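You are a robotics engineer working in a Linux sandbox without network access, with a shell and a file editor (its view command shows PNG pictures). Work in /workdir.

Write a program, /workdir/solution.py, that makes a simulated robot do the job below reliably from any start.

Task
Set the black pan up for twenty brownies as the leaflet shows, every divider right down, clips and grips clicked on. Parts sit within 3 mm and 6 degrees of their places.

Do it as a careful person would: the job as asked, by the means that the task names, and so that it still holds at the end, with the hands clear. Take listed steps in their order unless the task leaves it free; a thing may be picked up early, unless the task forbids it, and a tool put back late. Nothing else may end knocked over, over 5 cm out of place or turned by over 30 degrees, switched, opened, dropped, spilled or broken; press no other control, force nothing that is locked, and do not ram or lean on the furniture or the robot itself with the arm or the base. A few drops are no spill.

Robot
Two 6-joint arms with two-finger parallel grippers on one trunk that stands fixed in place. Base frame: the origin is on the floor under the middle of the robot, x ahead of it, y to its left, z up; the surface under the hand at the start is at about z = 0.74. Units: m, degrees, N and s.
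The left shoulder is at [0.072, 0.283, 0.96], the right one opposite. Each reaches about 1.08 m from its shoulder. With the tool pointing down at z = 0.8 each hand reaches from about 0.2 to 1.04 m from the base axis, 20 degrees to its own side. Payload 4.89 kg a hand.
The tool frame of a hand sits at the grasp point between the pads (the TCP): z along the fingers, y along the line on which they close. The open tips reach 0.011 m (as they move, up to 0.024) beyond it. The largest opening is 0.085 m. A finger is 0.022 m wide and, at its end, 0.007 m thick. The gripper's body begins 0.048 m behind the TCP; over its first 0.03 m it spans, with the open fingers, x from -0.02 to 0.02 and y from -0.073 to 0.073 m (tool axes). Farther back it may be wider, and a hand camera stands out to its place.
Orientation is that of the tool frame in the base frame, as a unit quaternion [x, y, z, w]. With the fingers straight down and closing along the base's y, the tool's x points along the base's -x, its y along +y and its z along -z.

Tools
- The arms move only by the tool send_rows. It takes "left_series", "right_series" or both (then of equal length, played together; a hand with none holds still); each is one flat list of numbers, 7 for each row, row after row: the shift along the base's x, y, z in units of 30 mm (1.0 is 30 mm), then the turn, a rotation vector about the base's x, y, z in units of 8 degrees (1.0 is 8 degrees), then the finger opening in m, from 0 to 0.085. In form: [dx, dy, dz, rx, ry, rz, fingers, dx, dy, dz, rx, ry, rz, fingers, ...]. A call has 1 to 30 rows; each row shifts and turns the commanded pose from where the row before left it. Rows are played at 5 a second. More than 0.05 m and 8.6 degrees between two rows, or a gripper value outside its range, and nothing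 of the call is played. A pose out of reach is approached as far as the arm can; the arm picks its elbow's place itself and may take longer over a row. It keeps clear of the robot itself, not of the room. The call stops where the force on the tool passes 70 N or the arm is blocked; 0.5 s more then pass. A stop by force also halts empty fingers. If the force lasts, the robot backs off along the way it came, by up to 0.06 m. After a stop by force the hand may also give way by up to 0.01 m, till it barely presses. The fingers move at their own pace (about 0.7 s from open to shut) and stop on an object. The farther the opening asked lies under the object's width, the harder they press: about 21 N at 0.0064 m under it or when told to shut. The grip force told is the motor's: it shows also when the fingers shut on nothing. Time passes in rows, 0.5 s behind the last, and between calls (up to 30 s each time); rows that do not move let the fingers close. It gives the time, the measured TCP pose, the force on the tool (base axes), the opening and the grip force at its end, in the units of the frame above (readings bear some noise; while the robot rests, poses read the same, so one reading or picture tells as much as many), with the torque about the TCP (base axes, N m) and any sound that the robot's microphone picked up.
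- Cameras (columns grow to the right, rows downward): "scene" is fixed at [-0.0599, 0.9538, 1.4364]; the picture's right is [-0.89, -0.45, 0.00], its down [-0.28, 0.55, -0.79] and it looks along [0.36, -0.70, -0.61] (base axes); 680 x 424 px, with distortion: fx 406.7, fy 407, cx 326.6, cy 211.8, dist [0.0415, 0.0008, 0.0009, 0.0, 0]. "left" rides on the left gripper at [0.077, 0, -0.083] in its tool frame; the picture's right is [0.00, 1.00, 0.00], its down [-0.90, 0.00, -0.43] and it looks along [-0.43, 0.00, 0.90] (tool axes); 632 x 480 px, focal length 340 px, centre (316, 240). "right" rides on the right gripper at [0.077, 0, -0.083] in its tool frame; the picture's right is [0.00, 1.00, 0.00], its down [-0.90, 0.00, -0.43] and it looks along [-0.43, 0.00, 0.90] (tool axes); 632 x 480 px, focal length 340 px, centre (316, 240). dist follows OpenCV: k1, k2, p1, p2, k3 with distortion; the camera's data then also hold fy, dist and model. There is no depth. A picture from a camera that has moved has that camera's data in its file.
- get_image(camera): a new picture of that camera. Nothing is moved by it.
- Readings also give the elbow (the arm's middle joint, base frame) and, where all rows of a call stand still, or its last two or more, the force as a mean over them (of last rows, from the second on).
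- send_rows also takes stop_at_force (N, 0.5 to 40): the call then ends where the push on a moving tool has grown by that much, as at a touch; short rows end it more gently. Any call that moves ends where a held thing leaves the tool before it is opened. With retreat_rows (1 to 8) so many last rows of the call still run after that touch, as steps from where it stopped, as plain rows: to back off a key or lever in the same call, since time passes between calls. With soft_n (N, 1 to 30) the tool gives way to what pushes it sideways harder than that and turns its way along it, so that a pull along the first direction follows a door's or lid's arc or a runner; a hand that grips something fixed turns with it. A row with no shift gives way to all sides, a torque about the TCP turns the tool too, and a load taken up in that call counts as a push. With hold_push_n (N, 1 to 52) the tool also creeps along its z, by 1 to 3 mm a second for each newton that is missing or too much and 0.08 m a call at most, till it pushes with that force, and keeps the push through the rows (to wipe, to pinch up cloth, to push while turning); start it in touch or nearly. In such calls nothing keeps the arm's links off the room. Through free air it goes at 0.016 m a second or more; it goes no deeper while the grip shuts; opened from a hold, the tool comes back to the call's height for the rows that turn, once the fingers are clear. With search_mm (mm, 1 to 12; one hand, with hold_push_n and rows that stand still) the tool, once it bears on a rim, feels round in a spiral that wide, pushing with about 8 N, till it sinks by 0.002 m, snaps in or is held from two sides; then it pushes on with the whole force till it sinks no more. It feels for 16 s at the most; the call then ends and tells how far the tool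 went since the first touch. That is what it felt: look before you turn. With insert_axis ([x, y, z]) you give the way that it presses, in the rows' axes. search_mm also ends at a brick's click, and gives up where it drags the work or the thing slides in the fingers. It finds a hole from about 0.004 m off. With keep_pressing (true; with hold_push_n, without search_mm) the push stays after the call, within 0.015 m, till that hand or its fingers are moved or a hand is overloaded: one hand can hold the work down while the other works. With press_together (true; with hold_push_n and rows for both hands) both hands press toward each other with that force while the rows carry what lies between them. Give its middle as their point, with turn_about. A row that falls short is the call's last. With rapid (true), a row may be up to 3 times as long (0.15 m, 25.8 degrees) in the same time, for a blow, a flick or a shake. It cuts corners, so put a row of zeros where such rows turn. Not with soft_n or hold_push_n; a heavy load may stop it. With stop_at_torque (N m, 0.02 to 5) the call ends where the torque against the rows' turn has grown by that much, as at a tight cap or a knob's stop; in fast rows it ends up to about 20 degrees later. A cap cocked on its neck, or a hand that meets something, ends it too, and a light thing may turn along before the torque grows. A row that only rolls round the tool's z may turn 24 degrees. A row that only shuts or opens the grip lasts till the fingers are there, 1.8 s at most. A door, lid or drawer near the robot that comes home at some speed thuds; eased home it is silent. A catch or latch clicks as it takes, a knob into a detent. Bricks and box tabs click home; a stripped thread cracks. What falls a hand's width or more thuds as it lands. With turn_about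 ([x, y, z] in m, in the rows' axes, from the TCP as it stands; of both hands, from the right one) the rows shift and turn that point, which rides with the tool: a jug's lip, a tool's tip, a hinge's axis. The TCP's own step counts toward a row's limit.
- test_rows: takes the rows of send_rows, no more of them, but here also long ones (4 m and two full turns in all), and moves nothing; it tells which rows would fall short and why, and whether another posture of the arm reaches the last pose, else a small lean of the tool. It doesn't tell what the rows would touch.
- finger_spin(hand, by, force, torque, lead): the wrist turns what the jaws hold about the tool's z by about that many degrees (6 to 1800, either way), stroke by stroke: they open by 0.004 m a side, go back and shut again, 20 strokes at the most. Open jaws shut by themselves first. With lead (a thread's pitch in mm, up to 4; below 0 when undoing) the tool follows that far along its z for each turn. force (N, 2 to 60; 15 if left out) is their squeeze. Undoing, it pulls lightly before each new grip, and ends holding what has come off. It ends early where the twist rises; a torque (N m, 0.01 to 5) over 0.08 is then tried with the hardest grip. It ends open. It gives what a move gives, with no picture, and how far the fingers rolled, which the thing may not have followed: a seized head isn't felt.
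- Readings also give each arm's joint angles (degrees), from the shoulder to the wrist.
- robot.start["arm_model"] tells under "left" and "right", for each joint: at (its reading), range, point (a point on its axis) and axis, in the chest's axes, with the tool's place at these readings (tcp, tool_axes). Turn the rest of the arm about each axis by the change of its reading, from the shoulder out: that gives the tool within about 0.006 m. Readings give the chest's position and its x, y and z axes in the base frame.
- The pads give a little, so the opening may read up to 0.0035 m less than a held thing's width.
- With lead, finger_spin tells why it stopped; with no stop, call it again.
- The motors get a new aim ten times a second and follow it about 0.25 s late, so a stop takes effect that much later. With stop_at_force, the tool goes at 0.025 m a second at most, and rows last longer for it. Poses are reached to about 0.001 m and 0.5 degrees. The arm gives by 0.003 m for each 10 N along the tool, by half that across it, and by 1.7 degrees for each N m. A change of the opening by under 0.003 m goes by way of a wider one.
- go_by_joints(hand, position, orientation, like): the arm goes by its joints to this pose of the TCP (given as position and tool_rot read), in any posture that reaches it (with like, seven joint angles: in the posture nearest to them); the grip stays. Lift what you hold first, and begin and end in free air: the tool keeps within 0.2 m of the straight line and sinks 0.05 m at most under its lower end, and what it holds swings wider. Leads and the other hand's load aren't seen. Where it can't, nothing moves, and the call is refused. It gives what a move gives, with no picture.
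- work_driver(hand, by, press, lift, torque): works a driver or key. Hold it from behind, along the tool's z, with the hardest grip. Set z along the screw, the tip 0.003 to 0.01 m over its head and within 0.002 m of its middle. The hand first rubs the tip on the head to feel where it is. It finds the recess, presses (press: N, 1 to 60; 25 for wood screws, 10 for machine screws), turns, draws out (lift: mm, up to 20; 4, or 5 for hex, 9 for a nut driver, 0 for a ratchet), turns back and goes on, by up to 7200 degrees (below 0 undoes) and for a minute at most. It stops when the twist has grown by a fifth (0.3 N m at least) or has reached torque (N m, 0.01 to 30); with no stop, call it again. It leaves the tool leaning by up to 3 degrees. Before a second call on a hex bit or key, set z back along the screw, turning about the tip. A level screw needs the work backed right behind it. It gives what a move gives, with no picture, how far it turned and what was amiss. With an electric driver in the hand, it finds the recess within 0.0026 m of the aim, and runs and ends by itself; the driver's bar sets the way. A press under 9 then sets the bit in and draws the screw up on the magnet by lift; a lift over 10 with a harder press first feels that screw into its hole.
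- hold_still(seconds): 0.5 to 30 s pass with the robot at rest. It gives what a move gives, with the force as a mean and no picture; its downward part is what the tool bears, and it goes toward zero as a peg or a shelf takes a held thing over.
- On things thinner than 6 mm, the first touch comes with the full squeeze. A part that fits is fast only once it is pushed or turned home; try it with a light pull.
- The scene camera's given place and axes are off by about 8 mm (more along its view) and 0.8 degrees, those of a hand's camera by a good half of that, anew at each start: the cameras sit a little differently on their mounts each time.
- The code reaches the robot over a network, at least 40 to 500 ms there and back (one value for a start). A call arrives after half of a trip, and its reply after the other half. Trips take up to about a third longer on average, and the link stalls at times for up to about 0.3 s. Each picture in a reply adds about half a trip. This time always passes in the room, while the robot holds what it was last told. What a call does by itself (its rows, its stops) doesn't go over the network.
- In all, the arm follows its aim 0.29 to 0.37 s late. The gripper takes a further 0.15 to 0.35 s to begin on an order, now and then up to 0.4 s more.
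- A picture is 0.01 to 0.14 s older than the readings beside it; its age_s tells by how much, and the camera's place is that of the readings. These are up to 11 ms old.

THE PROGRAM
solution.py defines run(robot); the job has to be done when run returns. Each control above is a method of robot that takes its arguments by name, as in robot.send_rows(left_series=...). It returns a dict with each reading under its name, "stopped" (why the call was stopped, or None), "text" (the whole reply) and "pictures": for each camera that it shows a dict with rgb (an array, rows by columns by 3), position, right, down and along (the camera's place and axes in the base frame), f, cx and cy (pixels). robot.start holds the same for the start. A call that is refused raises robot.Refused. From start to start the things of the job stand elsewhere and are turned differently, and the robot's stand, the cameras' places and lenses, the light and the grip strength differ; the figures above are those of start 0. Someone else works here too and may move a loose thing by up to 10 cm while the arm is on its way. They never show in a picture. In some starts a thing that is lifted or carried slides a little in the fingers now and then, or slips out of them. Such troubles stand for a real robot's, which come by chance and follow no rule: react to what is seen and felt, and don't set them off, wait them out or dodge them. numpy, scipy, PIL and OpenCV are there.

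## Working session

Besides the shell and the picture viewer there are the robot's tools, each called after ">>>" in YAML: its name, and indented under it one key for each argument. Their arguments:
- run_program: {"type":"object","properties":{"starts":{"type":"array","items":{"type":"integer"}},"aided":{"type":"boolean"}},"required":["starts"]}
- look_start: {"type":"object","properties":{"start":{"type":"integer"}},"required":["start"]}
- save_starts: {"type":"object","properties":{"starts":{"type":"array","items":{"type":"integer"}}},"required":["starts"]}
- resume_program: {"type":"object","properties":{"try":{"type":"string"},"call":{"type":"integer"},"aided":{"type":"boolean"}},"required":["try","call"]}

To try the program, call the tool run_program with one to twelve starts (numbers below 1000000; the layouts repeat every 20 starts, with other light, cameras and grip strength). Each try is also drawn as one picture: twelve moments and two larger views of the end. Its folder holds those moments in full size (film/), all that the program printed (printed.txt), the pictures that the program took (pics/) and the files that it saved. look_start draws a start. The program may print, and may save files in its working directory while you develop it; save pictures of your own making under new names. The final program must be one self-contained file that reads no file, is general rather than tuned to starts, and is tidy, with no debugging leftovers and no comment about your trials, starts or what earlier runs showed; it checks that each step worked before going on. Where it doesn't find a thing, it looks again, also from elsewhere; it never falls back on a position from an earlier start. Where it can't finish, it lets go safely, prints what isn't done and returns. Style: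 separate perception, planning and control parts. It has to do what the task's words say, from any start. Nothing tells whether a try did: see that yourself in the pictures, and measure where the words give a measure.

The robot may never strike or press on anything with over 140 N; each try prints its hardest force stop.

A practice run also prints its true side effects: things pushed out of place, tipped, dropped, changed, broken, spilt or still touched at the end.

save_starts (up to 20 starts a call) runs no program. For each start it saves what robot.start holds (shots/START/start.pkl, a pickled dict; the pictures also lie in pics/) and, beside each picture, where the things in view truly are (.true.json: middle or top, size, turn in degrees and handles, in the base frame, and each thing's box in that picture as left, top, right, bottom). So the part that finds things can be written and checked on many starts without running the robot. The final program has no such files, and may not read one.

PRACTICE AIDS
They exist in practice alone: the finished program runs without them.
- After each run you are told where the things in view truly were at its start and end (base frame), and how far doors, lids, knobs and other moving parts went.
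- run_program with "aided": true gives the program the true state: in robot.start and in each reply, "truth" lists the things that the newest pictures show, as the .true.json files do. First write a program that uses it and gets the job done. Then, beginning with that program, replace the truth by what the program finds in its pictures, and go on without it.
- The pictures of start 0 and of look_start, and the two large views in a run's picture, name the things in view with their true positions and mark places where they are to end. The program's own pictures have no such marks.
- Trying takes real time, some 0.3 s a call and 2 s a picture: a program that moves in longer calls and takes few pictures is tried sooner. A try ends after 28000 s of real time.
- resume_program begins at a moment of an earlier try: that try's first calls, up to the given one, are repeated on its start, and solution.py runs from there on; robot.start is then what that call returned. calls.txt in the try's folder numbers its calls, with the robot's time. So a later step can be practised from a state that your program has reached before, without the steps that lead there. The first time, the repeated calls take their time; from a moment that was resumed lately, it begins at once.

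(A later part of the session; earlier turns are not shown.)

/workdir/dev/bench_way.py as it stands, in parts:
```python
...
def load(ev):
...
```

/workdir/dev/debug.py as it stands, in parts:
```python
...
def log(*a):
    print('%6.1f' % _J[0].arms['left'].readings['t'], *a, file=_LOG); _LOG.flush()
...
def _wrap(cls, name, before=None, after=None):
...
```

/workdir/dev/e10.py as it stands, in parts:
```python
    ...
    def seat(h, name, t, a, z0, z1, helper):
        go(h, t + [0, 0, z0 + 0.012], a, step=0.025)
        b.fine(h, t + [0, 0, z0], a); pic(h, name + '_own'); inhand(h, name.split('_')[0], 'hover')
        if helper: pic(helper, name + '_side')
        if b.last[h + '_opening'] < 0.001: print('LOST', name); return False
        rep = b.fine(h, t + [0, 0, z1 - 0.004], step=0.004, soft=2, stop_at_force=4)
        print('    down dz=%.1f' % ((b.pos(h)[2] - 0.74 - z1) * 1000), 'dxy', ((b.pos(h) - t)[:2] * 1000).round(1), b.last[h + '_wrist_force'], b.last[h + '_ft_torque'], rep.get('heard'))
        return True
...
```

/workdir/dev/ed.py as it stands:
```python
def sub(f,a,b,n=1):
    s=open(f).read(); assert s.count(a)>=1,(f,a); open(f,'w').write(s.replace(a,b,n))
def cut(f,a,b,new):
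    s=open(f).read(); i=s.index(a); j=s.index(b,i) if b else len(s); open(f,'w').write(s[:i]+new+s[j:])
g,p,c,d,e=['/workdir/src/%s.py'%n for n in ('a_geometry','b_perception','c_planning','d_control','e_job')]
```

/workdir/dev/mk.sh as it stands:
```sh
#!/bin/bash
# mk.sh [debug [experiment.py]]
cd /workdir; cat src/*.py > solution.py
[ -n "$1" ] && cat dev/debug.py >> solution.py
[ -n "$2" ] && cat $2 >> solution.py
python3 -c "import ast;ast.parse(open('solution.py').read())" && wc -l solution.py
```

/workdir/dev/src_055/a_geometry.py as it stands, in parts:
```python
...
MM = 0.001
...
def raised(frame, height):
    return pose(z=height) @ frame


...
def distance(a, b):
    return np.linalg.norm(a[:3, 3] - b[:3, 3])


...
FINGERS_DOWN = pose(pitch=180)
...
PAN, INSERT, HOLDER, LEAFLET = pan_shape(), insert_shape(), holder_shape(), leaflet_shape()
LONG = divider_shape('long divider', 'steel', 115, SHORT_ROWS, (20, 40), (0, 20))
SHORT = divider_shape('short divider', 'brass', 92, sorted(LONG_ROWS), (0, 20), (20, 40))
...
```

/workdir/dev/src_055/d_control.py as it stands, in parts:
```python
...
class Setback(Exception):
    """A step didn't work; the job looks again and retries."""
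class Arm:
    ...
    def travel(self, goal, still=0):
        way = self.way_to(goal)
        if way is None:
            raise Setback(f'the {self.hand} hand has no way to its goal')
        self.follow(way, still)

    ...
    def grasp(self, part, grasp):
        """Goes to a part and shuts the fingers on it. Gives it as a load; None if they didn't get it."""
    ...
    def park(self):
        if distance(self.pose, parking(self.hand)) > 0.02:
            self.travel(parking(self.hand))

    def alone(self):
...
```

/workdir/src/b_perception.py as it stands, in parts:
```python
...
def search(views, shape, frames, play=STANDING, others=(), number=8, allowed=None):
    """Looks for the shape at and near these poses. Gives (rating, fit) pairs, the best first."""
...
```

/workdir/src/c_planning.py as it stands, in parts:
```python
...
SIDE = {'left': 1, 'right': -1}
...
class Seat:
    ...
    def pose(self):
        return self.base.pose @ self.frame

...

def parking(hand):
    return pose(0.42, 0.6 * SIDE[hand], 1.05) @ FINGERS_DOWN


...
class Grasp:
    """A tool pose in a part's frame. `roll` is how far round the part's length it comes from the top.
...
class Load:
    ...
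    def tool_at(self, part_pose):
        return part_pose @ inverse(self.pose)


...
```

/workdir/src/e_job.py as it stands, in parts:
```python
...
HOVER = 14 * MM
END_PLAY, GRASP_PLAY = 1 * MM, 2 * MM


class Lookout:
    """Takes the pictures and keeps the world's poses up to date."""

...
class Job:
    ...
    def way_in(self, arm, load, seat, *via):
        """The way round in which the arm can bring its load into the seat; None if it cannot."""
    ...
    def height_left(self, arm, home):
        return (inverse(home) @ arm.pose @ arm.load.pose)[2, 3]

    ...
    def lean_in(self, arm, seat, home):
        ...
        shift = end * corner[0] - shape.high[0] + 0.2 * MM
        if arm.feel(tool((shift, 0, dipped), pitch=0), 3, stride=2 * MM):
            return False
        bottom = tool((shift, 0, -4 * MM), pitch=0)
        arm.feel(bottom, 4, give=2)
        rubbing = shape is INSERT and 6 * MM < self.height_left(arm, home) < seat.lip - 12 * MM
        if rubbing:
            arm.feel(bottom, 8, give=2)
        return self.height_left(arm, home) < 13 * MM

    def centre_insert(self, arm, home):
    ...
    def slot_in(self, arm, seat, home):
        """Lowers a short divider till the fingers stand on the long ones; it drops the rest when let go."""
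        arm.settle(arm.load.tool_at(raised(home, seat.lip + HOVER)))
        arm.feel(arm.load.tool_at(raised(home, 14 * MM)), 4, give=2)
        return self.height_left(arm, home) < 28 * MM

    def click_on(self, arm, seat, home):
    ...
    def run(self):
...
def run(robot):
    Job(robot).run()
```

View /workdir/dev/v.png

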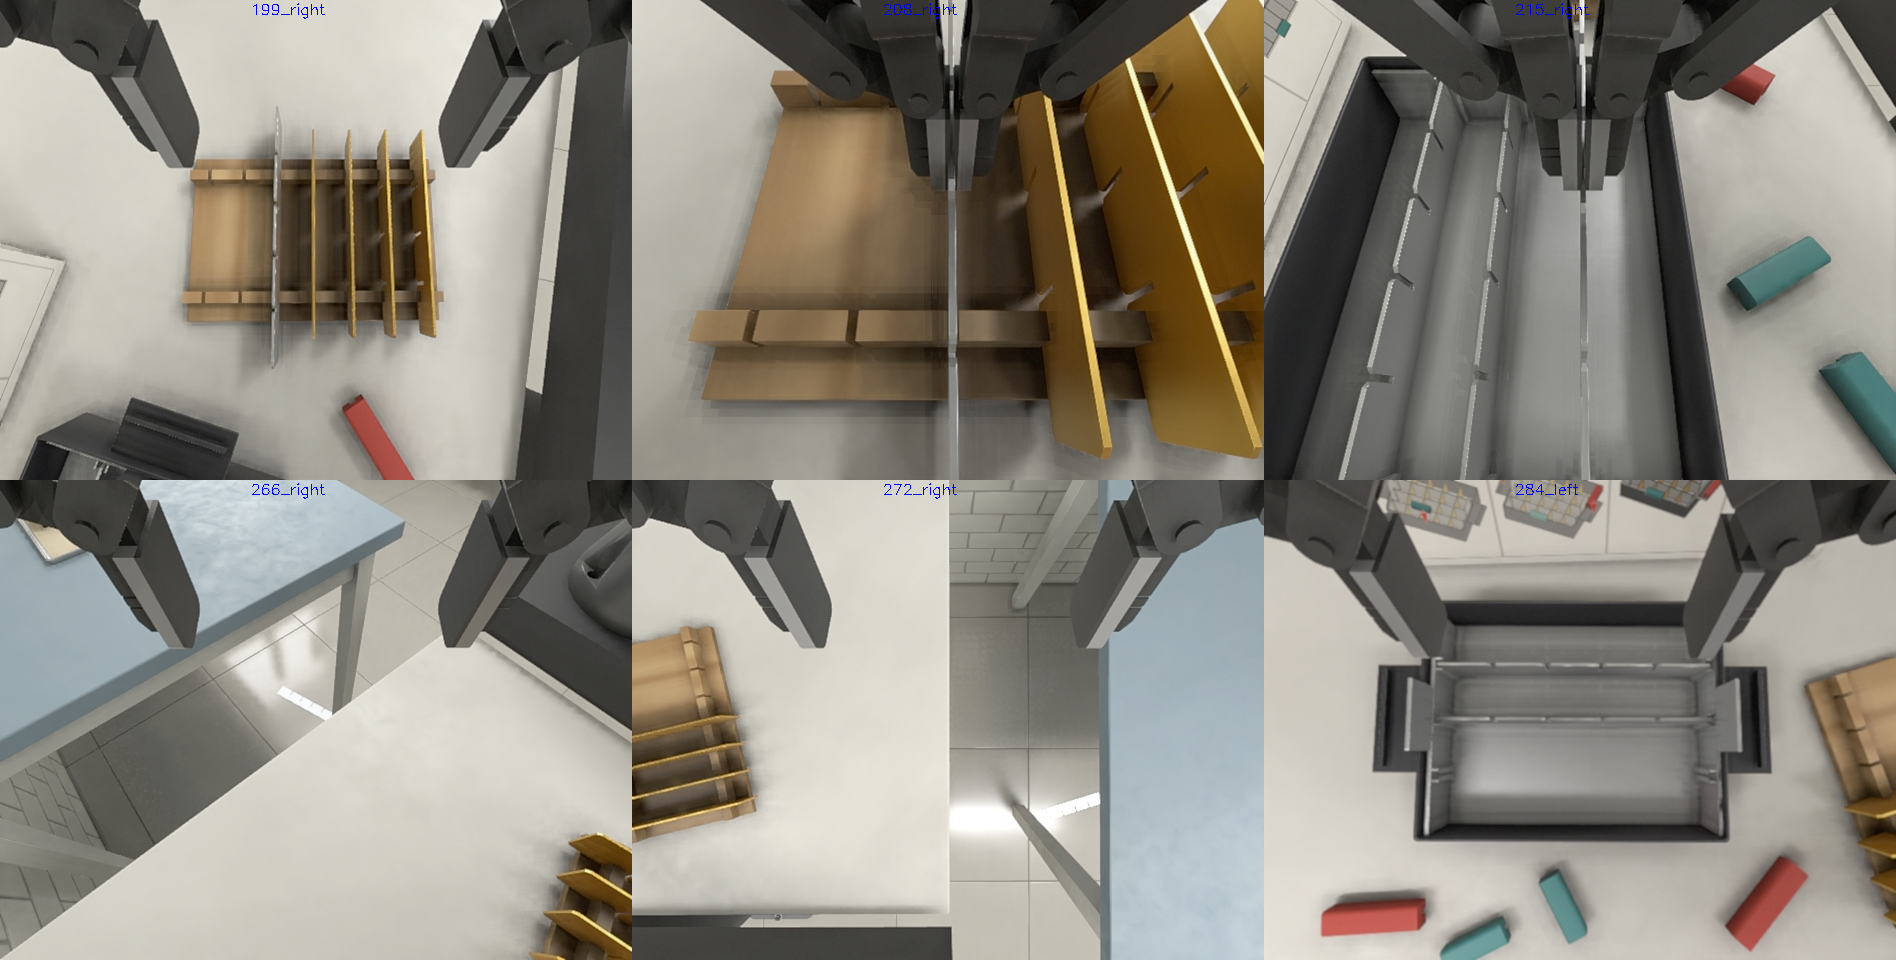

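```bash
cd /workdir; cat > dev/x_800.py <<'EOF'

def experiment(job, robot):
    global ATTEMPTS
    ATTEMPTS = 3
    job.seats = job.seats[:4]
    job.run()
EOF
dev/mk.sh d dev/x_800.py
```

```text
1979 solution.py
```

>>> run_program:
  starts: [800]
  aided: true

```text
start 800: the program ran to its end; ended at 371 s after 207 calls; force stops 0; side effects: none; picture: runs/057_start800/film.png
truly, at the start (base frame, m): square-cornered baking pan middle [0.481, 0.126, 0.768], turned -94.0 degrees; lifting insert middle [0.419, 0.584, 0.78], turned 31.0 degrees; long divider middle [0.437, -0.198, 0.768], turned -77.0 degrees; long divider middle [0.469, -0.19, 0.768], turned -77.0 degrees; long divider middle [0.501, -0.183, 0.768], turned -77.0 degrees; short divider middle [0.309, -0.229, 0.768], turned -77.0 degrees; short divider middle [0.341, -0.221, 0.768], turned -77.0 degrees; short divider middle [0.373, -0.213, 0.768], turned -77.0 degrees; short divider middle [0.405, -0.206, 0.768], turned -77.0 degrees; rim clip middle [0.288, 0.225, 0.748], turned -68.0 degrees; handle grip middle [0.318, 0.314, 0.749], turned 180.0 degrees; rim clip middle [0.316, 0.146, 0.748], turned -156.0 degrees; handle grip middle [0.307, -0.037, 0.749], turned -134.0 degrees; leaflet middle [0.736, 0.079, 0.873], turned -92.0 degrees; strip holder middle [0.405, -0.206, 0.751], turned -77.0 degrees
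truly, at the end (base frame, m): square-cornered baking pan middle [0.481, 0.126, 0.768], turned -94.0 degrees; lifting insert middle [0.481, 0.125, 0.787], turned -94.0 degrees; long divider middle [0.435, 0.129, 0.77], turned -94.0 degrees; long divider middle [0.481, 0.125, 0.77], turned -94.0 degrees; long divider middle [0.527, 0.121, 0.77], turned -94.0 degrees; short divider middle [0.309, -0.229, 0.768], turned -77.0 degrees; short divider middle [0.341, -0.221, 0.768], turned -77.0 degrees; short divider middle [0.373, -0.213, 0.768], turned -77.0 degrees; short divider middle [0.405, -0.205, 0.768], turned -77.0 degrees; rim clip middle [0.288, 0.225, 0.748], turned -68.0 degrees; handle grip middle [0.318, 0.314, 0.749], turned 180.0 degrees; rim clip middle [0.316, 0.146, 0.748], turned -156.0 degrees; handle grip middle [0.307, -0.037, 0.749], turned -134.0 degrees
The pan is set up.
```

```bash
cd /workdir; cat > solution.py <<'EOF'
import numpy as np
def run(robot):
    s = robot.start
    print({k: s[k] for k in ('t', 'right_position', 'right_tool_rot', 'right_opening', 'right_wrist_force', 'stopped') if k in s})
    for cam in ('right', 'scene'):
        r = robot.get_image(camera=cam)
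        for t in r.get('truth') or []:
            if any(w in t['name'] for w in ('long', 'insert', 'pan')):
                print(cam, t['name'], t['centre'], t['yaw'], t['tilt'])
EOF
```

```text
(no output)
```

>>> resume_program:
  try: "056_start800"
  call: 189
  aided: true

```text
start 800: the program ran to its end; ended at 341 s after 2 calls; force stops 0; side effects: dp long0 is still touched; picture: runs/058_start800/film.png
truly, at the start (base frame, m): square-cornered baking pan middle [0.481, 0.126, 0.768], turned -94.0 degrees; lifting insert middle [0.419, 0.584, 0.78], turned 31.0 degrees; long divider middle [0.437, -0.198, 0.768], turned -77.0 degrees; long divider middle [0.469, -0.19, 0.768], turned -77.0 degrees; long divider middle [0.501, -0.183, 0.768], turned -77.0 degrees; short divider middle [0.309, -0.229, 0.768], turned -77.0 degrees; short divider middle [0.341, -0.221, 0.768], turned -77.0 degrees; short divider middle [0.373, -0.213, 0.768], turned -77.0 degrees; short divider middle [0.405, -0.206, 0.768], turned -77.0 degrees; rim clip middle [0.288, 0.225, 0.748], turned -68.0 degrees; handle grip middle [0.318, 0.314, 0.749], turned 180.0 degrees; rim clip middle [0.316, 0.146, 0.748], turned -156.0 degrees; handle grip middle [0.307, -0.037, 0.749], turned -134.0 degrees; leaflet middle [0.736, 0.079, 0.873], turned -92.0 degrees; strip holder middle [0.405, -0.206, 0.751], turned -77.0 degrees
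truly, at the end (base frame, m): square-cornered baking pan middle [0.481, 0.126, 0.768], turned -94.0 degrees; lifting insert middle [0.482, 0.124, 0.787], turned -94.0 degrees; long divider middle [0.436, 0.127, 0.77], turned -94.0 degrees; long divider middle [0.482, 0.124, 0.77], turned -94.0 degrees; long divider middle [0.527, 0.122, 0.77], turned -94.0 degrees; short divider middle [0.309, -0.228, 0.768], turned -77.0 degrees; short divider middle [0.342, -0.221, 0.768], turned -77.0 degrees; short divider middle [0.374, -0.213, 0.768], turned -77.0 degrees; short divider middle [0.406, -0.205, 0.768], turned -77.0 degrees; rim clip middle [0.288, 0.225, 0.748], turned -68.0 degrees; handle grip middle [0.318, 0.314, 0.749], turned 180.0 degrees; rim clip middle [0.316, 0.146, 0.748], turned -156.0 degrees; handle grip middle [0.307, -0.037, 0.749], turned -134.0 degrees; leaflet middle [0.736, 0.079, 0.873], turned -92.0 degrees; strip holder middle [0.406, -0.205, 0.751], turned -77.0 degrees
{'t': 340.3, 'right_position': [0.4362, 0.1283, 0.8082], 'right_tool_rot': [0.733, 0.68, 0.002, 0.001], 'right_opening': 0.002, 'right_wrist_force': [-0.7, -0.6, 0.9], 'stopped': "stopped in row 8 (right hand): the force on the tool changed by as much as was asked; the commanded pose now lies on the row's line, as far along as the tool got"}
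right square-cornered baking pan [0.481, 0.126, 0.768] -94.0 0
right lifting insert [0.482, 0.124, 0.787] -94.0 0
right long divider [0.436, 0.127, 0.77] -94.0 0
right long divider [0.482, 0.124, 0.77] -94.0 0
right long divider [0.527, 0.122, 0.77] -94.0 0
scene square-cornered baking pan [0.481, 0.126, 0.768] -94.0 0
scene lifting insert [0.482, 0.124, 0.787] -94.0 0
scene long divider [0.436, 0.127, 0.77] -94.0 0
scene long divider [0.482, 0.124, 0.77] -94.0 0
scene long divider [0.527, 0.122, 0.77] -94.0 0
```

```bash
cd /workdir; python3 - <<'EOF'
exec(open('/workdir/dev/ed.py').read())
src=open('/workdir/src/e_job.py').read()
if 'IN_THE_SLOTS' not in src:
    sub(e, "END_PLAY, GRASP_PLAY = 1 * MM, 2 * MM\n", """END_PLAY, GRASP_PLAY = 1 * MM, 2 * MM

# A divider that seems no higher than this over its seat is in its slots; it may have slid down in the fingers.
IN_THE_SLOTS = 28 * MM
""")
    sub(e, "        return self.height_left(arm, home) < 13 * MM\n", "        return self.height_left(arm, home) < (13 * MM if shape is INSERT else IN_THE_SLOTS)\n")
    sub(e, "        return self.height_left(arm, home) < 28 * MM\n", "        return self.height_left(arm, home) < IN_THE_SLOTS\n")
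    sub(c, '''def parking(hand):
    return pose(0.42, 0.6 * SIDE[hand], 1.05) @ FINGERS_DOWN
''', '''def parking(world, hand, load):
    """Where a hand waits; with a load it stays over the table, in case that slips."""
    y, z = 0.6 * SIDE[hand], 1.05
    if load:
        y, z = np.clip(y, world.worktop[0][1] + 0.05, world.worktop[1][1] - 0.05), 0.96
    return pose(0.42, y, z) @ FINGERS_DOWN
''')
    sub(d, '''        if distance(self.pose, parking(self.hand)) > 0.02:
            self.travel(parking(self.hand))
''', '''        place = parking(self.world, self.hand, self.load)
        if distance(self.pose, place) > 0.02:
            self.travel(place)
''')
EOF
grep -n "parking\|IN_THE_SLOTS" src/*.py; dev/mk.sh; cat dev/slides.py | head -40; ls dev/x_*
```

```text
src/c_planning.py:131:def parking(world, hand, load):
src/d_control.py:181:        place = parking(self.world, self.hand, self.load)
src/e_job.py:13:IN_THE_SLOTS = 28 * MM
src/e_job.py:351:        return self.height_left(arm, home) < (13 * MM if shape is INSERT else IN_THE_SLOTS)
src/e_job.py:366:        return self.height_left(arm, home) < IN_THE_SLOTS
1897 solution.py
import pickle,glob,sys,re,numpy as np,collections
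sys.path.insert(0,'dev')
from cur import *
np.set_printoptions(precision=1,suppress=True,linewidth=200)
SH={s.name:s for s in (INSERT,LONG,SHORT,CLIP,GRIP)}
cnt=collections.Counter()
for pat in sys.argv[1:]:
  for run in sorted(glob.glob('runs/%s_*'%pat)):
    try: L=open(run+'/log.txt').read().split('\n')
    except: continue
    for i,l in enumerate(L):
        if 'slipped' in l and 'SETBACK' in l: print(run,l)
    for f in sorted(glob.glob(run+'/[0-9]*.pkl')):
        d=pickle.load(open(f,'rb'))
        if not d.get('truth') or d['opening']>0.03: continue
        for name,fr,lost,on in d['world']:
            if name in SH and fr is not None and not lost and on is None and fr[2,3]>0.77:
                m=apply(fr,SH[name].middle)
                if np.linalg.norm(m-d['tcp'])>0.14: continue
                T=[t for t in d['truth'] if name in t['name']]
                if not T: continue
                t=min(T,key=lambda t:np.linalg.norm(t['centre']-m)); e=(t['centre']-m)*1000
                cnt[name]+=1
                if np.linalg.norm(e)>3 or t['tilt']>2: print(f,name,'%.0f'%d['t'],'err',e@fr[:3,:3],'tilt',t['tilt'],'open %.1f'%(d['opening']*1000))
print(cnt)
dev/x_509.py
dev/x_800.py
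dev/x_drag.py
dev/x_drop.py
dev/x_drop2.py
dev/x_drop3.py
dev/x_flat.py
dev/x_flat2.py
dev/x_flip.py
dev/x_ho.py
dev/x_inner.py
dev/x_ins.py
dev/x_log.py
dev/x_sag.py
dev/x_sing.py
dev/x_slide.py
```

```bash
cd /workdir; cat dev/x_slide.py; grep -h "lean_in\|slot_in" runs/05[157]_*/log.txt | awk '{print $2,$3}' | sort | uniq -c
```

```text
# blocks taken higher than believed, as after a slide
_pick1 = Job.pick
_SL = [5, 8, 5, 9]
def _pick(self, arm, part, grasp):
    if part.shape not in BLOCKS or not _SL or not grasp.fit_for_work: return _pick1(self, arm, part, grasp)
    s = _SL.pop(0) * MM
    high = Grasp(raised(grasp.frame, s), grasp.width, grasp.opening, grasp.roll, grasp.cost, grasp.grope)
    _pick1(self, arm, part, high)
    arm.load.grasp = grasp; arm.load.pose = arm.load.pose @ pose(z=s)
    log('TRIAL slide', s)
Job.pick = _pick
     11 lean_in False
     95 lean_in True
     86 slot_in True
```

```bash
cd /workdir; cat > dev/x_slide2.py <<'EOF'

# dividers taken higher than believed, as after a slide; some placings are refused once to exercise the loaded parking
_pick1 = Job.pick
_SL = {LONG: [], SHORT: []}
def _pick(self, arm, part, grasp):
    if not _SL.get(part.shape) or not grasp.fit_for_work: return _pick1(self, arm, part, grasp)
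    s = _SL[part.shape].pop(0) * MM
    high = Grasp(raised(grasp.frame, s), grasp.width, grasp.opening, grasp.roll, grasp.cost, grasp.grope)
    _pick1(self, arm, part, high)
    arm.load.grasp = grasp; arm.load.pose = arm.load.pose @ pose(z=s)
    log('TRIAL slide', part.shape.name, s * 1000)
Job.pick = _pick
_place0 = Job.place
_V = set()
def _place(self, arm, seat):
    i = self.seats.index(seat)
    if i not in _V: return _place0(self, arm, seat)
    _V.discard(i); turn = self.way_in(arm, arm.load, seat)
    arm.travel(arm.load.tool_at(raised(seat.pose @ turn, seat.lip + 0.05)))
    log('TRIAL refuse', seat.shape.name)
    raise Setback('injected refusal')
Job.place = _place
_wrap(Arm, 'park', lambda self: self.load is not None, lambda self, s, r: s and log('  PARKED loaded', self.hand, self.pose[:3, 3] * 1000, self.world.worktop))
def experiment(job, robot):
    rng = np.random.default_rng(int(robot.start['pictures']['left']['rgb'].astype(np.int64).sum() % 100003))
    _SL[LONG] += list(rng.permutation([10, 14, 16])); _SL[SHORT] += list(rng.permutation([0, 7, 11, 14]))
    _V.update([int(rng.choice([1, 2, 3])), int(rng.choice([4, 5, 6, 7])), int(rng.choice([8, 9, 10, 11]))])
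    if rng.random() < 0.5: _V.add(0)
    job.run()
EOF
dev/mk.sh d dev/x_slide2.py
```

```text
2010 solution.py
```

>>> run_program:
  starts: [800,805,807,808]
  aided: true

```text
start 800: the program ran to its end; ended at 850 s after 514 calls; force stops 0; side effects: none; picture: runs/059_start800/film.png
truly, at the start (base frame, m): square-cornered baking pan middle [0.481, 0.126, 0.768], turned -94.0 degrees; lifting insert middle [0.419, 0.584, 0.78], turned 31.0 degrees; long divider middle [0.437, -0.198, 0.768], turned -77.0 degrees; long divider middle [0.469, -0.19, 0.768], turned -77.0 degrees; long divider middle [0.501, -0.183, 0.768], turned -77.0 degrees; short divider middle [0.309, -0.229, 0.768], turned -77.0 degrees; short divider middle [0.341, -0.221, 0.768], turned -77.0 degrees; short divider middle [0.373, -0.213, 0.768], turned -77.0 degrees; short divider middle [0.405, -0.206, 0.768], turned -77.0 degrees; rim clip middle [0.288, 0.225, 0.748], turned -68.0 degrees; handle grip middle [0.318, 0.314, 0.749], turned 180.0 degrees; rim clip middle [0.316, 0.146, 0.748], turned -156.0 degrees; handle grip middle [0.307, -0.037, 0.749], turned -134.0 degrees; leaflet middle [0.736, 0.079, 0.873], turned -92.0 degrees; strip holder middle [0.405, -0.206, 0.751], turned -77.0 degrees
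truly, at the end (base frame, m): square-cornered baking pan middle [0.48, 0.126, 0.768], turned -94.0 degrees; lifting insert middle [0.481, 0.126, 0.787], turned -94.0 degrees; long divider middle [0.435, 0.13, 0.77], turned -94.0 degrees; long divider middle [0.481, 0.126, 0.77], turned -94.0 degrees; long divider middle [0.527, 0.123, 0.77], turned 86.0 degrees; short divider middle [0.476, 0.057, 0.77], turned -4.0 degrees; short divider middle [0.479, 0.103, 0.77], turned -4.0 degrees; short divider middle [0.483, 0.149, 0.77], turned -5.0 degrees; short divider middle [0.486, 0.195, 0.77], turned -5.0 degrees; rim clip middle [0.576, 0.119, 0.799], turned 86.0 degrees; handle grip middle [0.492, 0.278, 0.797], turned 85.0 degrees; rim clip middle [0.385, 0.133, 0.799], turned -94.0 degrees; handle grip middle [0.469, -0.026, 0.797], turned -94.0 degrees
Setback: injected refusal
Setback: injected refusal
Setback: injected refusal
Setback: the rim clip has to be taken afresh
The pan is set up.

start 805: the program ran to its end; ended at 1165 s after 717 calls; force stops 0; side effects: none; picture: runs/059_start805/film.png
truly, at the start (base frame, m): square-cornered baking pan middle [0.446, 0.125, 0.768], turned -93.0 degrees; lifting insert middle [0.449, 0.552, 0.78], turned 104.0 degrees; long divider middle [0.362, -0.202, 0.768], turned -88.0 degrees; long divider middle [0.395, -0.2, 0.768], turned -88.0 degrees; long divider middle [0.428, -0.199, 0.768], turned -88.0 degrees; short divider middle [0.23, -0.207, 0.768], turned -88.0 degrees; short divider middle [0.263, -0.206, 0.768], turned -88.0 degrees; short divider middle [0.296, -0.204, 0.768], turned -88.0 degrees; short divider middle [0.329, -0.203, 0.768], turned -88.0 degrees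; rim clip middle [0.283, 0.193, 0.748], turned -77.0 degrees; handle grip middle [0.371, 0.378, 0.749], turned -101.0 degrees; rim clip middle [0.274, 0.077, 0.748], turned -139.0 degrees; handle grip middle [0.266, -0.06, 0.749], turned -100.0 degrees; leaflet middle [0.744, 0.053, 0.873], turned -95.0 degrees; strip holder middle [0.329, -0.203, 0.751], turned -88.0 degrees
truly, at the end (base frame, m): square-cornered baking pan middle [0.446, 0.126, 0.768], turned -94.0 degrees; lifting insert middle [0.445, 0.127, 0.787], turned 86.0 degrees; long divider middle [0.491, 0.124, 0.77], turned -94.0 degrees; long divider middle [0.445, 0.126, 0.77], turned -94.0 degrees; long divider middle [0.4, 0.129, 0.77], turned -94.0 degrees; short divider middle [0.45, 0.196, 0.77], turned 176.0 degrees; short divider middle [0.447, 0.15, 0.77], turned 176.0 degrees; short divider middle [0.444, 0.104, 0.77], turned 176.0 degrees; short divider middle [0.441, 0.058, 0.77], turned 176.0 degrees; rim clip middle [0.35, 0.132, 0.799], turned -93.0 degrees; handle grip middle [0.455, 0.278, 0.797], turned -93.0 degrees; rim clip middle [0.542, 0.12, 0.799], turned -93.0 degrees; handle grip middle [0.436, -0.026, 0.797], turned -94.0 degrees
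Setback: injected refusal
Setback: the insert has to be taken afresh
Setback: the insert is not where it was
Setback: injected refusal
Setback: the short divider slipped out of the fingers
Setback: the short divider slipped out of the fingers
Setback: injected refusal
Setback: the handle grip has to be taken afresh
The pan is set up.

start 807: the program ran to its end; ended at 839 s after 534 calls; force stops 0; side effects: none; picture: runs/059_start807/film.png
truly, at the start (base frame, m): square-cornered baking pan middle [0.553, 0.136, 0.768], turned -94.0 degrees; lifting insert middle [0.543, 0.542, 0.78], turned 89.0 degrees; long divider middle [0.623, -0.188, 0.768], turned -84.0 degrees; long divider middle [0.656, -0.184, 0.768], turned -84.0 degrees; long divider middle [0.689, -0.18, 0.768], turned -84.0 degrees; short divider middle [0.492, -0.202, 0.768], turned -84.0 degrees; short divider middle [0.525, -0.199, 0.768], turned -84.0 degrees; short divider middle [0.558, -0.195, 0.768], turned -84.0 degrees; short divider middle [0.59, -0.191, 0.768], turned -84.0 degrees; rim clip middle [0.348, 0.175, 0.748], turned -168.0 degrees; handle grip middle [0.388, 0.307, 0.749], turned -18.0 degrees; rim clip middle [0.345, 0.104, 0.748], turned -57.0 degrees; handle grip middle [0.337, 0.0, 0.749], turned 1.0 degrees; leaflet middle [0.79, 0.207, 0.873], turned -93.0 degrees; strip holder middle [0.59, -0.191, 0.751], turned -84.0 degrees
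truly, at the end (base frame, m): square-cornered baking pan middle [0.553, 0.136, 0.768], turned -94.0 degrees; lifting insert middle [0.553, 0.137, 0.787], turned 86.0 degrees; long divider middle [0.507, 0.141, 0.77], turned -95.0 degrees; long divider middle [0.552, 0.137, 0.77], turned -94.0 degrees; long divider middle [0.598, 0.133, 0.77], turned -94.0 degrees; short divider middle [0.558, 0.206, 0.77], turned 175.0 degrees; short divider middle [0.554, 0.16, 0.77], turned 175.0 degrees; short divider middle [0.55, 0.114, 0.77], turned 175.0 degrees; short divider middle [0.547, 0.068, 0.77], turned 175.0 degrees; rim clip middle [0.457, 0.144, 0.799], turned 86.0 degrees; handle grip middle [0.564, 0.288, 0.797], turned -95.0 degrees; rim clip middle [0.648, 0.129, 0.799], turned -95.0 degrees; handle grip middle [0.541, -0.016, 0.797], turned 86.0 degrees
Setback: injected refusal
Setback: injected refusal
Setback: injected refusal
Setback: the handle grip has to be taken afresh
The pan is set up.

start 808: the program ran to its end; ended at 945 s after 611 calls; force stops 0; side effects: none; picture: runs/059_start808/film.png
truly, at the start (base frame, m): square-cornered baking pan middle [0.475, 0.224, 0.768], turned -81.0 degrees; lifting insert middle [0.429, 0.635, 0.78], turned -123.0 degrees; long divider middle [0.454, -0.115, 0.768], turned -79.0 degrees; long divider middle [0.487, -0.109, 0.768], turned -79.0 degrees; long divider middle [0.519, -0.102, 0.768], turned -79.0 degrees; short divider middle [0.325, -0.141, 0.768], turned -79.0 degrees; short divider middle [0.357, -0.135, 0.768], turned -79.0 degrees; short divider middle [0.39, -0.128, 0.768], turned -79.0 degrees; short divider middle [0.422, -0.122, 0.768], turned -79.0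 degrees; rim clip middle [0.259, 0.251, 0.748], turned -120.0 degrees; handle grip middle [0.277, 0.401, 0.749], turned 65.0 degrees; rim clip middle [0.264, 0.13, 0.748], turned -61.0 degrees; handle grip middle [0.246, 0.047, 0.749], turned 87.0 degrees; strip holder middle [0.422, -0.122, 0.751], turned -79.0 degrees; leaflet middle [0.723, 0.181, 0.873], turned -89.0 degrees
truly, at the end (base frame, m): square-cornered baking pan middle [0.474, 0.225, 0.768], turned -81.0 degrees; lifting insert middle [0.473, 0.224, 0.787], turned -82.0 degrees; long divider middle [0.518, 0.231, 0.77], turned -82.0 degrees; long divider middle [0.427, 0.218, 0.77], turned -82.0 degrees; long divider middle [0.473, 0.225, 0.77], turned 98.0 degrees; short divider middle [0.462, 0.292, 0.77], turned -172.0 degrees; short divider middle [0.469, 0.247, 0.77], turned -172.0 degrees; short divider middle [0.476, 0.201, 0.77], turned -171.0 degrees; short divider middle [0.483, 0.156, 0.77], turned -171.0 degrees; rim clip middle [0.38, 0.21, 0.799], turned -82.0 degrees; handle grip middle [0.452, 0.375, 0.797], turned 98.0 degrees; rim clip middle [0.569, 0.239, 0.799], turned -81.0 degrees; handle grip middle [0.497, 0.074, 0.797], turned 99.0 degrees
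Setback: the insert has shifted in the fingers
Setback: injected refusal
Setback: the long divider slipped out of the fingers
Setback: injected refusal
Setback: injected refusal
Setback: the handle grip has to be taken afresh
The pan is set up.
```

```bash
cd /workdir; for s in 800 805 807 808; do echo "### $s"; grep -E "TRIAL|lean_in|slot_in|PARKED|inspect|press |SETBACK|no reach|STOPPED" runs/059_start$s/log.txt | cut -c1-170; done
```

```text
### 800
 184.2   lean_in True [-1.1  0.4  1.6  0.1 -0.1 -0.1] 
 210.2 TRIAL slide long divider 10.0
 217.1 TRIAL refuse long divider
 217.1 SETBACK in fill injected refusal
 222.7   PARKED loaded right [ 417.1 -261.6  963.3] (array([ 0.3, -0.3]), array([0.8, 0.7]))
 249.6   inspect 0.90/380 0.89/380 [ -0.9   0.  -14.8  -0.   -0.    0. ] err [0.5 0.6 0. ] yaw 0.1 tilt 0.2/0
 269.9   lean_in True [-1.7  0.2  0.2 -0.2  0.1 -0. ] 
 281.9   press True
 301.9 TRIAL slide long divider 16.0
 321.5   lean_in True [-0.8 -0.  15.7  0.1 -0.   0. ] 
 333.2   press True
 352.6 TRIAL slide long divider 14.0
 372.1   lean_in True [-0.9 -0.2 13.7  0.3 -0.1  0.1] 
 383.0   press True
 403.3 TRIAL slide short divider 11.0
 411.0 TRIAL refuse short divider
 411.0 SETBACK in fill injected refusal
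 415.9   PARKED loaded right [ 419.  -260.2  956.7] (array([ 0.3, -0.3]), array([0.8, 0.7]))
 442.3   inspect 0.91/315 0.90/315 [ -0.6   0.  -14.1   0.    0.   -0. ] err [ 0.4 -0.4  0.9] yaw 0.0 tilt 0.1/0
 454.0   slot_in True [ 0.5 -0.3 14.1 -0.1  0.1 -0. ] 
 463.4   press True
 483.1 TRIAL slide short divider 7.0
 496.1   slot_in True [-0.3 -0.3 17.9 -0.2  0.4  0.5] 
 505.6   press True
 523.9 TRIAL slide short divider 0.0
 539.6   slot_in True [-0.4 -0.3 17.8  0.4 -0.2 -0.1] 
 548.5   press True
 566.6 TRIAL slide short divider 14.0
 579.2   slot_in True [-0.2 -1.  17.8 -0.3  0.  -0. ] 
 588.8   press True
 659.3 TRIAL refuse rim clip
 659.3 SETBACK in fill injected refusal
 664.6   PARKED loaded left [419.5 598.9 961. ] (array([ 0.3, -0.3]), array([0.8, 0.7]))
 687.8 SETBACK in fill the rim clip has to be taken afresh
### 805
 137.5 TRIAL refuse insert
 137.5 SETBACK in fill injected refusal
 163.5   PARKED loaded left [419.7 600.4 959.8] (array([ 0.2, -0.3]), array([0.9, 0.7]))
 192.8 SETBACK in fill the insert has to be taken afresh
 241.1 SETBACK in lose the insert is not where it was
 366.4   lean_in True [-1.9 -0.5  3.3  0.   0.2 -0. ] 
 393.9 TRIAL slide long divider 10.0
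 400.7 TRIAL refuse long divider
 400.7 SETBACK in fill injected refusal
 405.8   PARKED loaded right [ 419.6 -237.6  958. ] (array([ 0.2, -0.3]), array([0.9, 0.7]))
 431.0   inspect 0.96/363 0.96/363 [ 0.6  0.  -9.9  0.  -0.6  0. ] err [ 0.5  0.1 -0.2] yaw -0.1 tilt 0.3/0
 450.9   lean_in True [ 2.6 -0.4  0.6  0.1 -0.2  0.1] 
 462.2   press True
 483.0 TRIAL slide long divider 14.0
 505.1   lean_in True [ 1.6 -0.2 14.1  0.1  0.1  0.1] 
 516.4   press True
 536.1 TRIAL slide long divider 16.0
 557.6   lean_in True [ 0.5 -0.6 15.7 -0.   0.   0. ] 
 569.1   press True
 589.5 TRIAL slide short divider 7.0
 601.6   slot_in True [ 0.9 -0.2 17.2 -0.1 -0.  -0.4] 
 610.5   press True
 633.4 TRIAL slide short divider 14.0
 639.0 SETBACK in move the short divider slipped out of the fingers
 748.1   inspect 0.98/279 [ 0.4  0.  -0.4  0.   0.3  0. ] err [0.  0.  0.5] yaw -0.0 tilt 0.4/0
 759.8   slot_in True [ 0.3  0.4 17.7 -0.   0.2 -0.3] 
 770.6   press True
 794.8 TRIAL slide short divider 0.0
 802.8 SETBACK in move the short divider slipped out of the fingers
 850.7   press True
 874.8 TRIAL slide short divider 11.0
 889.0   slot_in True [ 0.1  0.1 18.1  0.1  0.1 -0. ] 
 897.7   press True
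1049.3 TRIAL refuse handle grip
1049.3 SETBACK in fill injected refusal
1053.4   PARKED loaded right [ 420.1 -236.7  959.8] (array([ 0.2, -0.3]), array([0.9, 0.7]))
1073.7 SETBACK in fill the handle grip has to be taken afresh
### 807
 170.7   lean_in True [-1.1 -0.   3.4 -0.1 -0.1 -0.1] 
 198.9 TRIAL slide long divider 16.0
 213.4   lean_in False [-1.5 -0.1 45.5  0.1  5.   0.3] 
 218.9   lean_in False [-1.6 -0.  45.1  0.1  5.2 -0.2] 
 224.6   lean_in False [-0.9 -0.2 45.3 -0.2  4.8  0.3] 
 238.4   lean_in True [ 1.5  0.  16.1 -0.1  0.2  0. ] 
 248.8   press True
 268.6 TRIAL slide long divider 14.0
 273.8 TRIAL refuse long divider
 273.8 SETBACK in fill injected refusal
 278.0   PARKED loaded right [ 420.9 -234.2  960.3] (array([ 0.3, -0.3]), array([0.9, 0.7]))
 303.5   inspect 0.99/367 0.99/367 [ -0.5   0.  -14.4   0.    0.2   0. ] err [-0.8  0.2  0.4] yaw -0.2 tilt 0.3/0
 325.9   lean_in True [ 1.3 -0.6 -0.2 -0.1 -0.1  0.3] 
 336.6   press True
 357.2 TRIAL slide long divider 10.0
 377.2   lean_in True [ 1.7 -0.3 10.4  0.1 -0.1 -0. ] 
 387.8   press True
 408.0 TRIAL slide short divider 11.0
 421.3   slot_in True [-0.4  0.3 17.3 -0.  -0.1 -0.2] 
 430.2   press True
 449.8 TRIAL slide short divider 0.0
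 462.0   slot_in True [ 0.2  0.3 17.4 -0.1  0.2 -0.3] 
 470.5   press True
 490.2 TRIAL slide short divider 7.0
 497.1 TRIAL refuse short divider
 497.1 SETBACK in fill injected refusal
 501.5   PARKED loaded right [ 419.8 -235.6  959.8] (array([ 0.3, -0.3]), array([0.9, 0.7]))
 526.9   inspect 0.95/295 [-0.3  0.  -7.2  0.   0.2  0. ] err [-0.2 -0.3  0.3] yaw 0.1 tilt 0.4/0
 538.9   slot_in True [-0.8  0.2 14.3 -0.1  0.4 -0.1] 
 547.9   press True
 565.6 TRIAL slide short divider 14.0
 578.4   slot_in True [ 0.   0.4 18.   0.5  0.1 -0.2] 
 586.8   press True
 730.2 TRIAL refuse handle grip
 730.2 SETBACK in fill injected refusal
 737.5   PARKED loaded left [420.9 600.5 961.6] (array([ 0.3, -0.3]), array([0.9, 0.7]))
 759.3 SETBACK in fill the handle grip has to be taken afresh
### 808
 109.5 SETBACK in fill the insert has shifted in the fingers
 219.5   lean_in True [-1.7 -0.5 -1.  -0.1  0.5 -0.1] 
 243.6 TRIAL slide long divider 10.0
 262.2   lean_in True [ 2.6  0.1  9.7  0.1  0.  -0.2] 
 272.6   press True
 292.7 TRIAL slide long divider 16.0
 298.2 TRIAL refuse long divider
 298.2 SETBACK in fill injected refusal
 300.4 SETBACK in move the long divider slipped out of the fingers
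 405.5   inspect 0.98/319 [ 0.6 -0.   0.1  0.   0.4  0. ] err [-0.4  0.2 -0.2] yaw -0.1 tilt 0.5/0
 425.1   lean_in True [ 2.1  0.2 -0.  -0.1 -0.1  0.1] 
 439.2   press True
 458.9 TRIAL slide long divider 14.0
 473.6   lean_in False [-1.5 -0.6 44.6 -0.   5.  -0.3] 
 486.3   lean_in True [ 1.4 -1.1 14.9 -0.2  0.2  0.2] 
 497.4   press True
 516.7 TRIAL slide short divider 0.0
 531.1   slot_in True [ 0.5 -0.4 17.2 -0.2  0.1 -0. ] 
 539.6   press True
 559.3 TRIAL slide short divider 7.0
 573.8   slot_in True [-0.1  0.3 17.9 -0.2  0.1 -0.1] 
 582.6   press True
 600.1 TRIAL slide short divider 11.0
 607.1 TRIAL refuse short divider
 607.1 SETBACK in fill injected refusal
 611.6   PARKED loaded right [ 419.9 -173.4  959. ] (array([ 0.2, -0.2]), array([0.8, 0.8]))
 635.3   inspect 0.95/301 0.94/301 [ -0.2   0.  -10.6   0.   -0.1   0. ] err [-0.2 -0.4  0.2] yaw -0.1 tilt 0.1/0
 648.6   slot_in True [-0.1  0.3 14.1  0.2  0.1 -0.1] 
 657.3   press True
 674.7 TRIAL slide short divider 14.0
 688.5   slot_in True [ 0.4  0.1 18.  -0.1 -0.1 -0. ] 
 697.1   press True
 840.2 TRIAL refuse handle grip
 840.2 SETBACK in fill injected refusal
 846.6   PARKED loaded left [421.8 601.7 958. ] (array([ 0.2, -0.2]), array([0.8, 0.8]))
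 869.7 SETBACK in fill the handle grip has to be taken afresh
```

```bash
cd /workdir; dev/mk.sh; cp solution.py dev/sol_060.py; rm -rf dev/src_060; cp -r src dev/src_060; awk 'length>120' solution.py; python3 - <<'EOF'
import ast,re
s=open('/workdir/solution.py').read(); t=ast.parse(s)
names=set()
for n in ast.walk(t):
    if isinstance(n,(ast.FunctionDef,ast.ClassDef)): names.add(n.name)
for n in t.body:
    if isinstance(n,ast.Assign):
        names|={x.id for tg in n.targets for x in ast.walk(tg) if isinstance(x,ast.Name)}
print('unused:',[n for n in names if len(re.findall(r'\b%s\b'%re.escape(n),s))<2])
print([l for l in s.split('\n') if re.search(r'truth|open\(|pickle|\blog\(|trial|earlier run',l)])
EOF
```

```text
1897 solution.py
unused: []
['            before, middle, after = np.log(view.at(view.rgb, pixels[seen]) + 0.05).transpose(1, 0, 2)']
```

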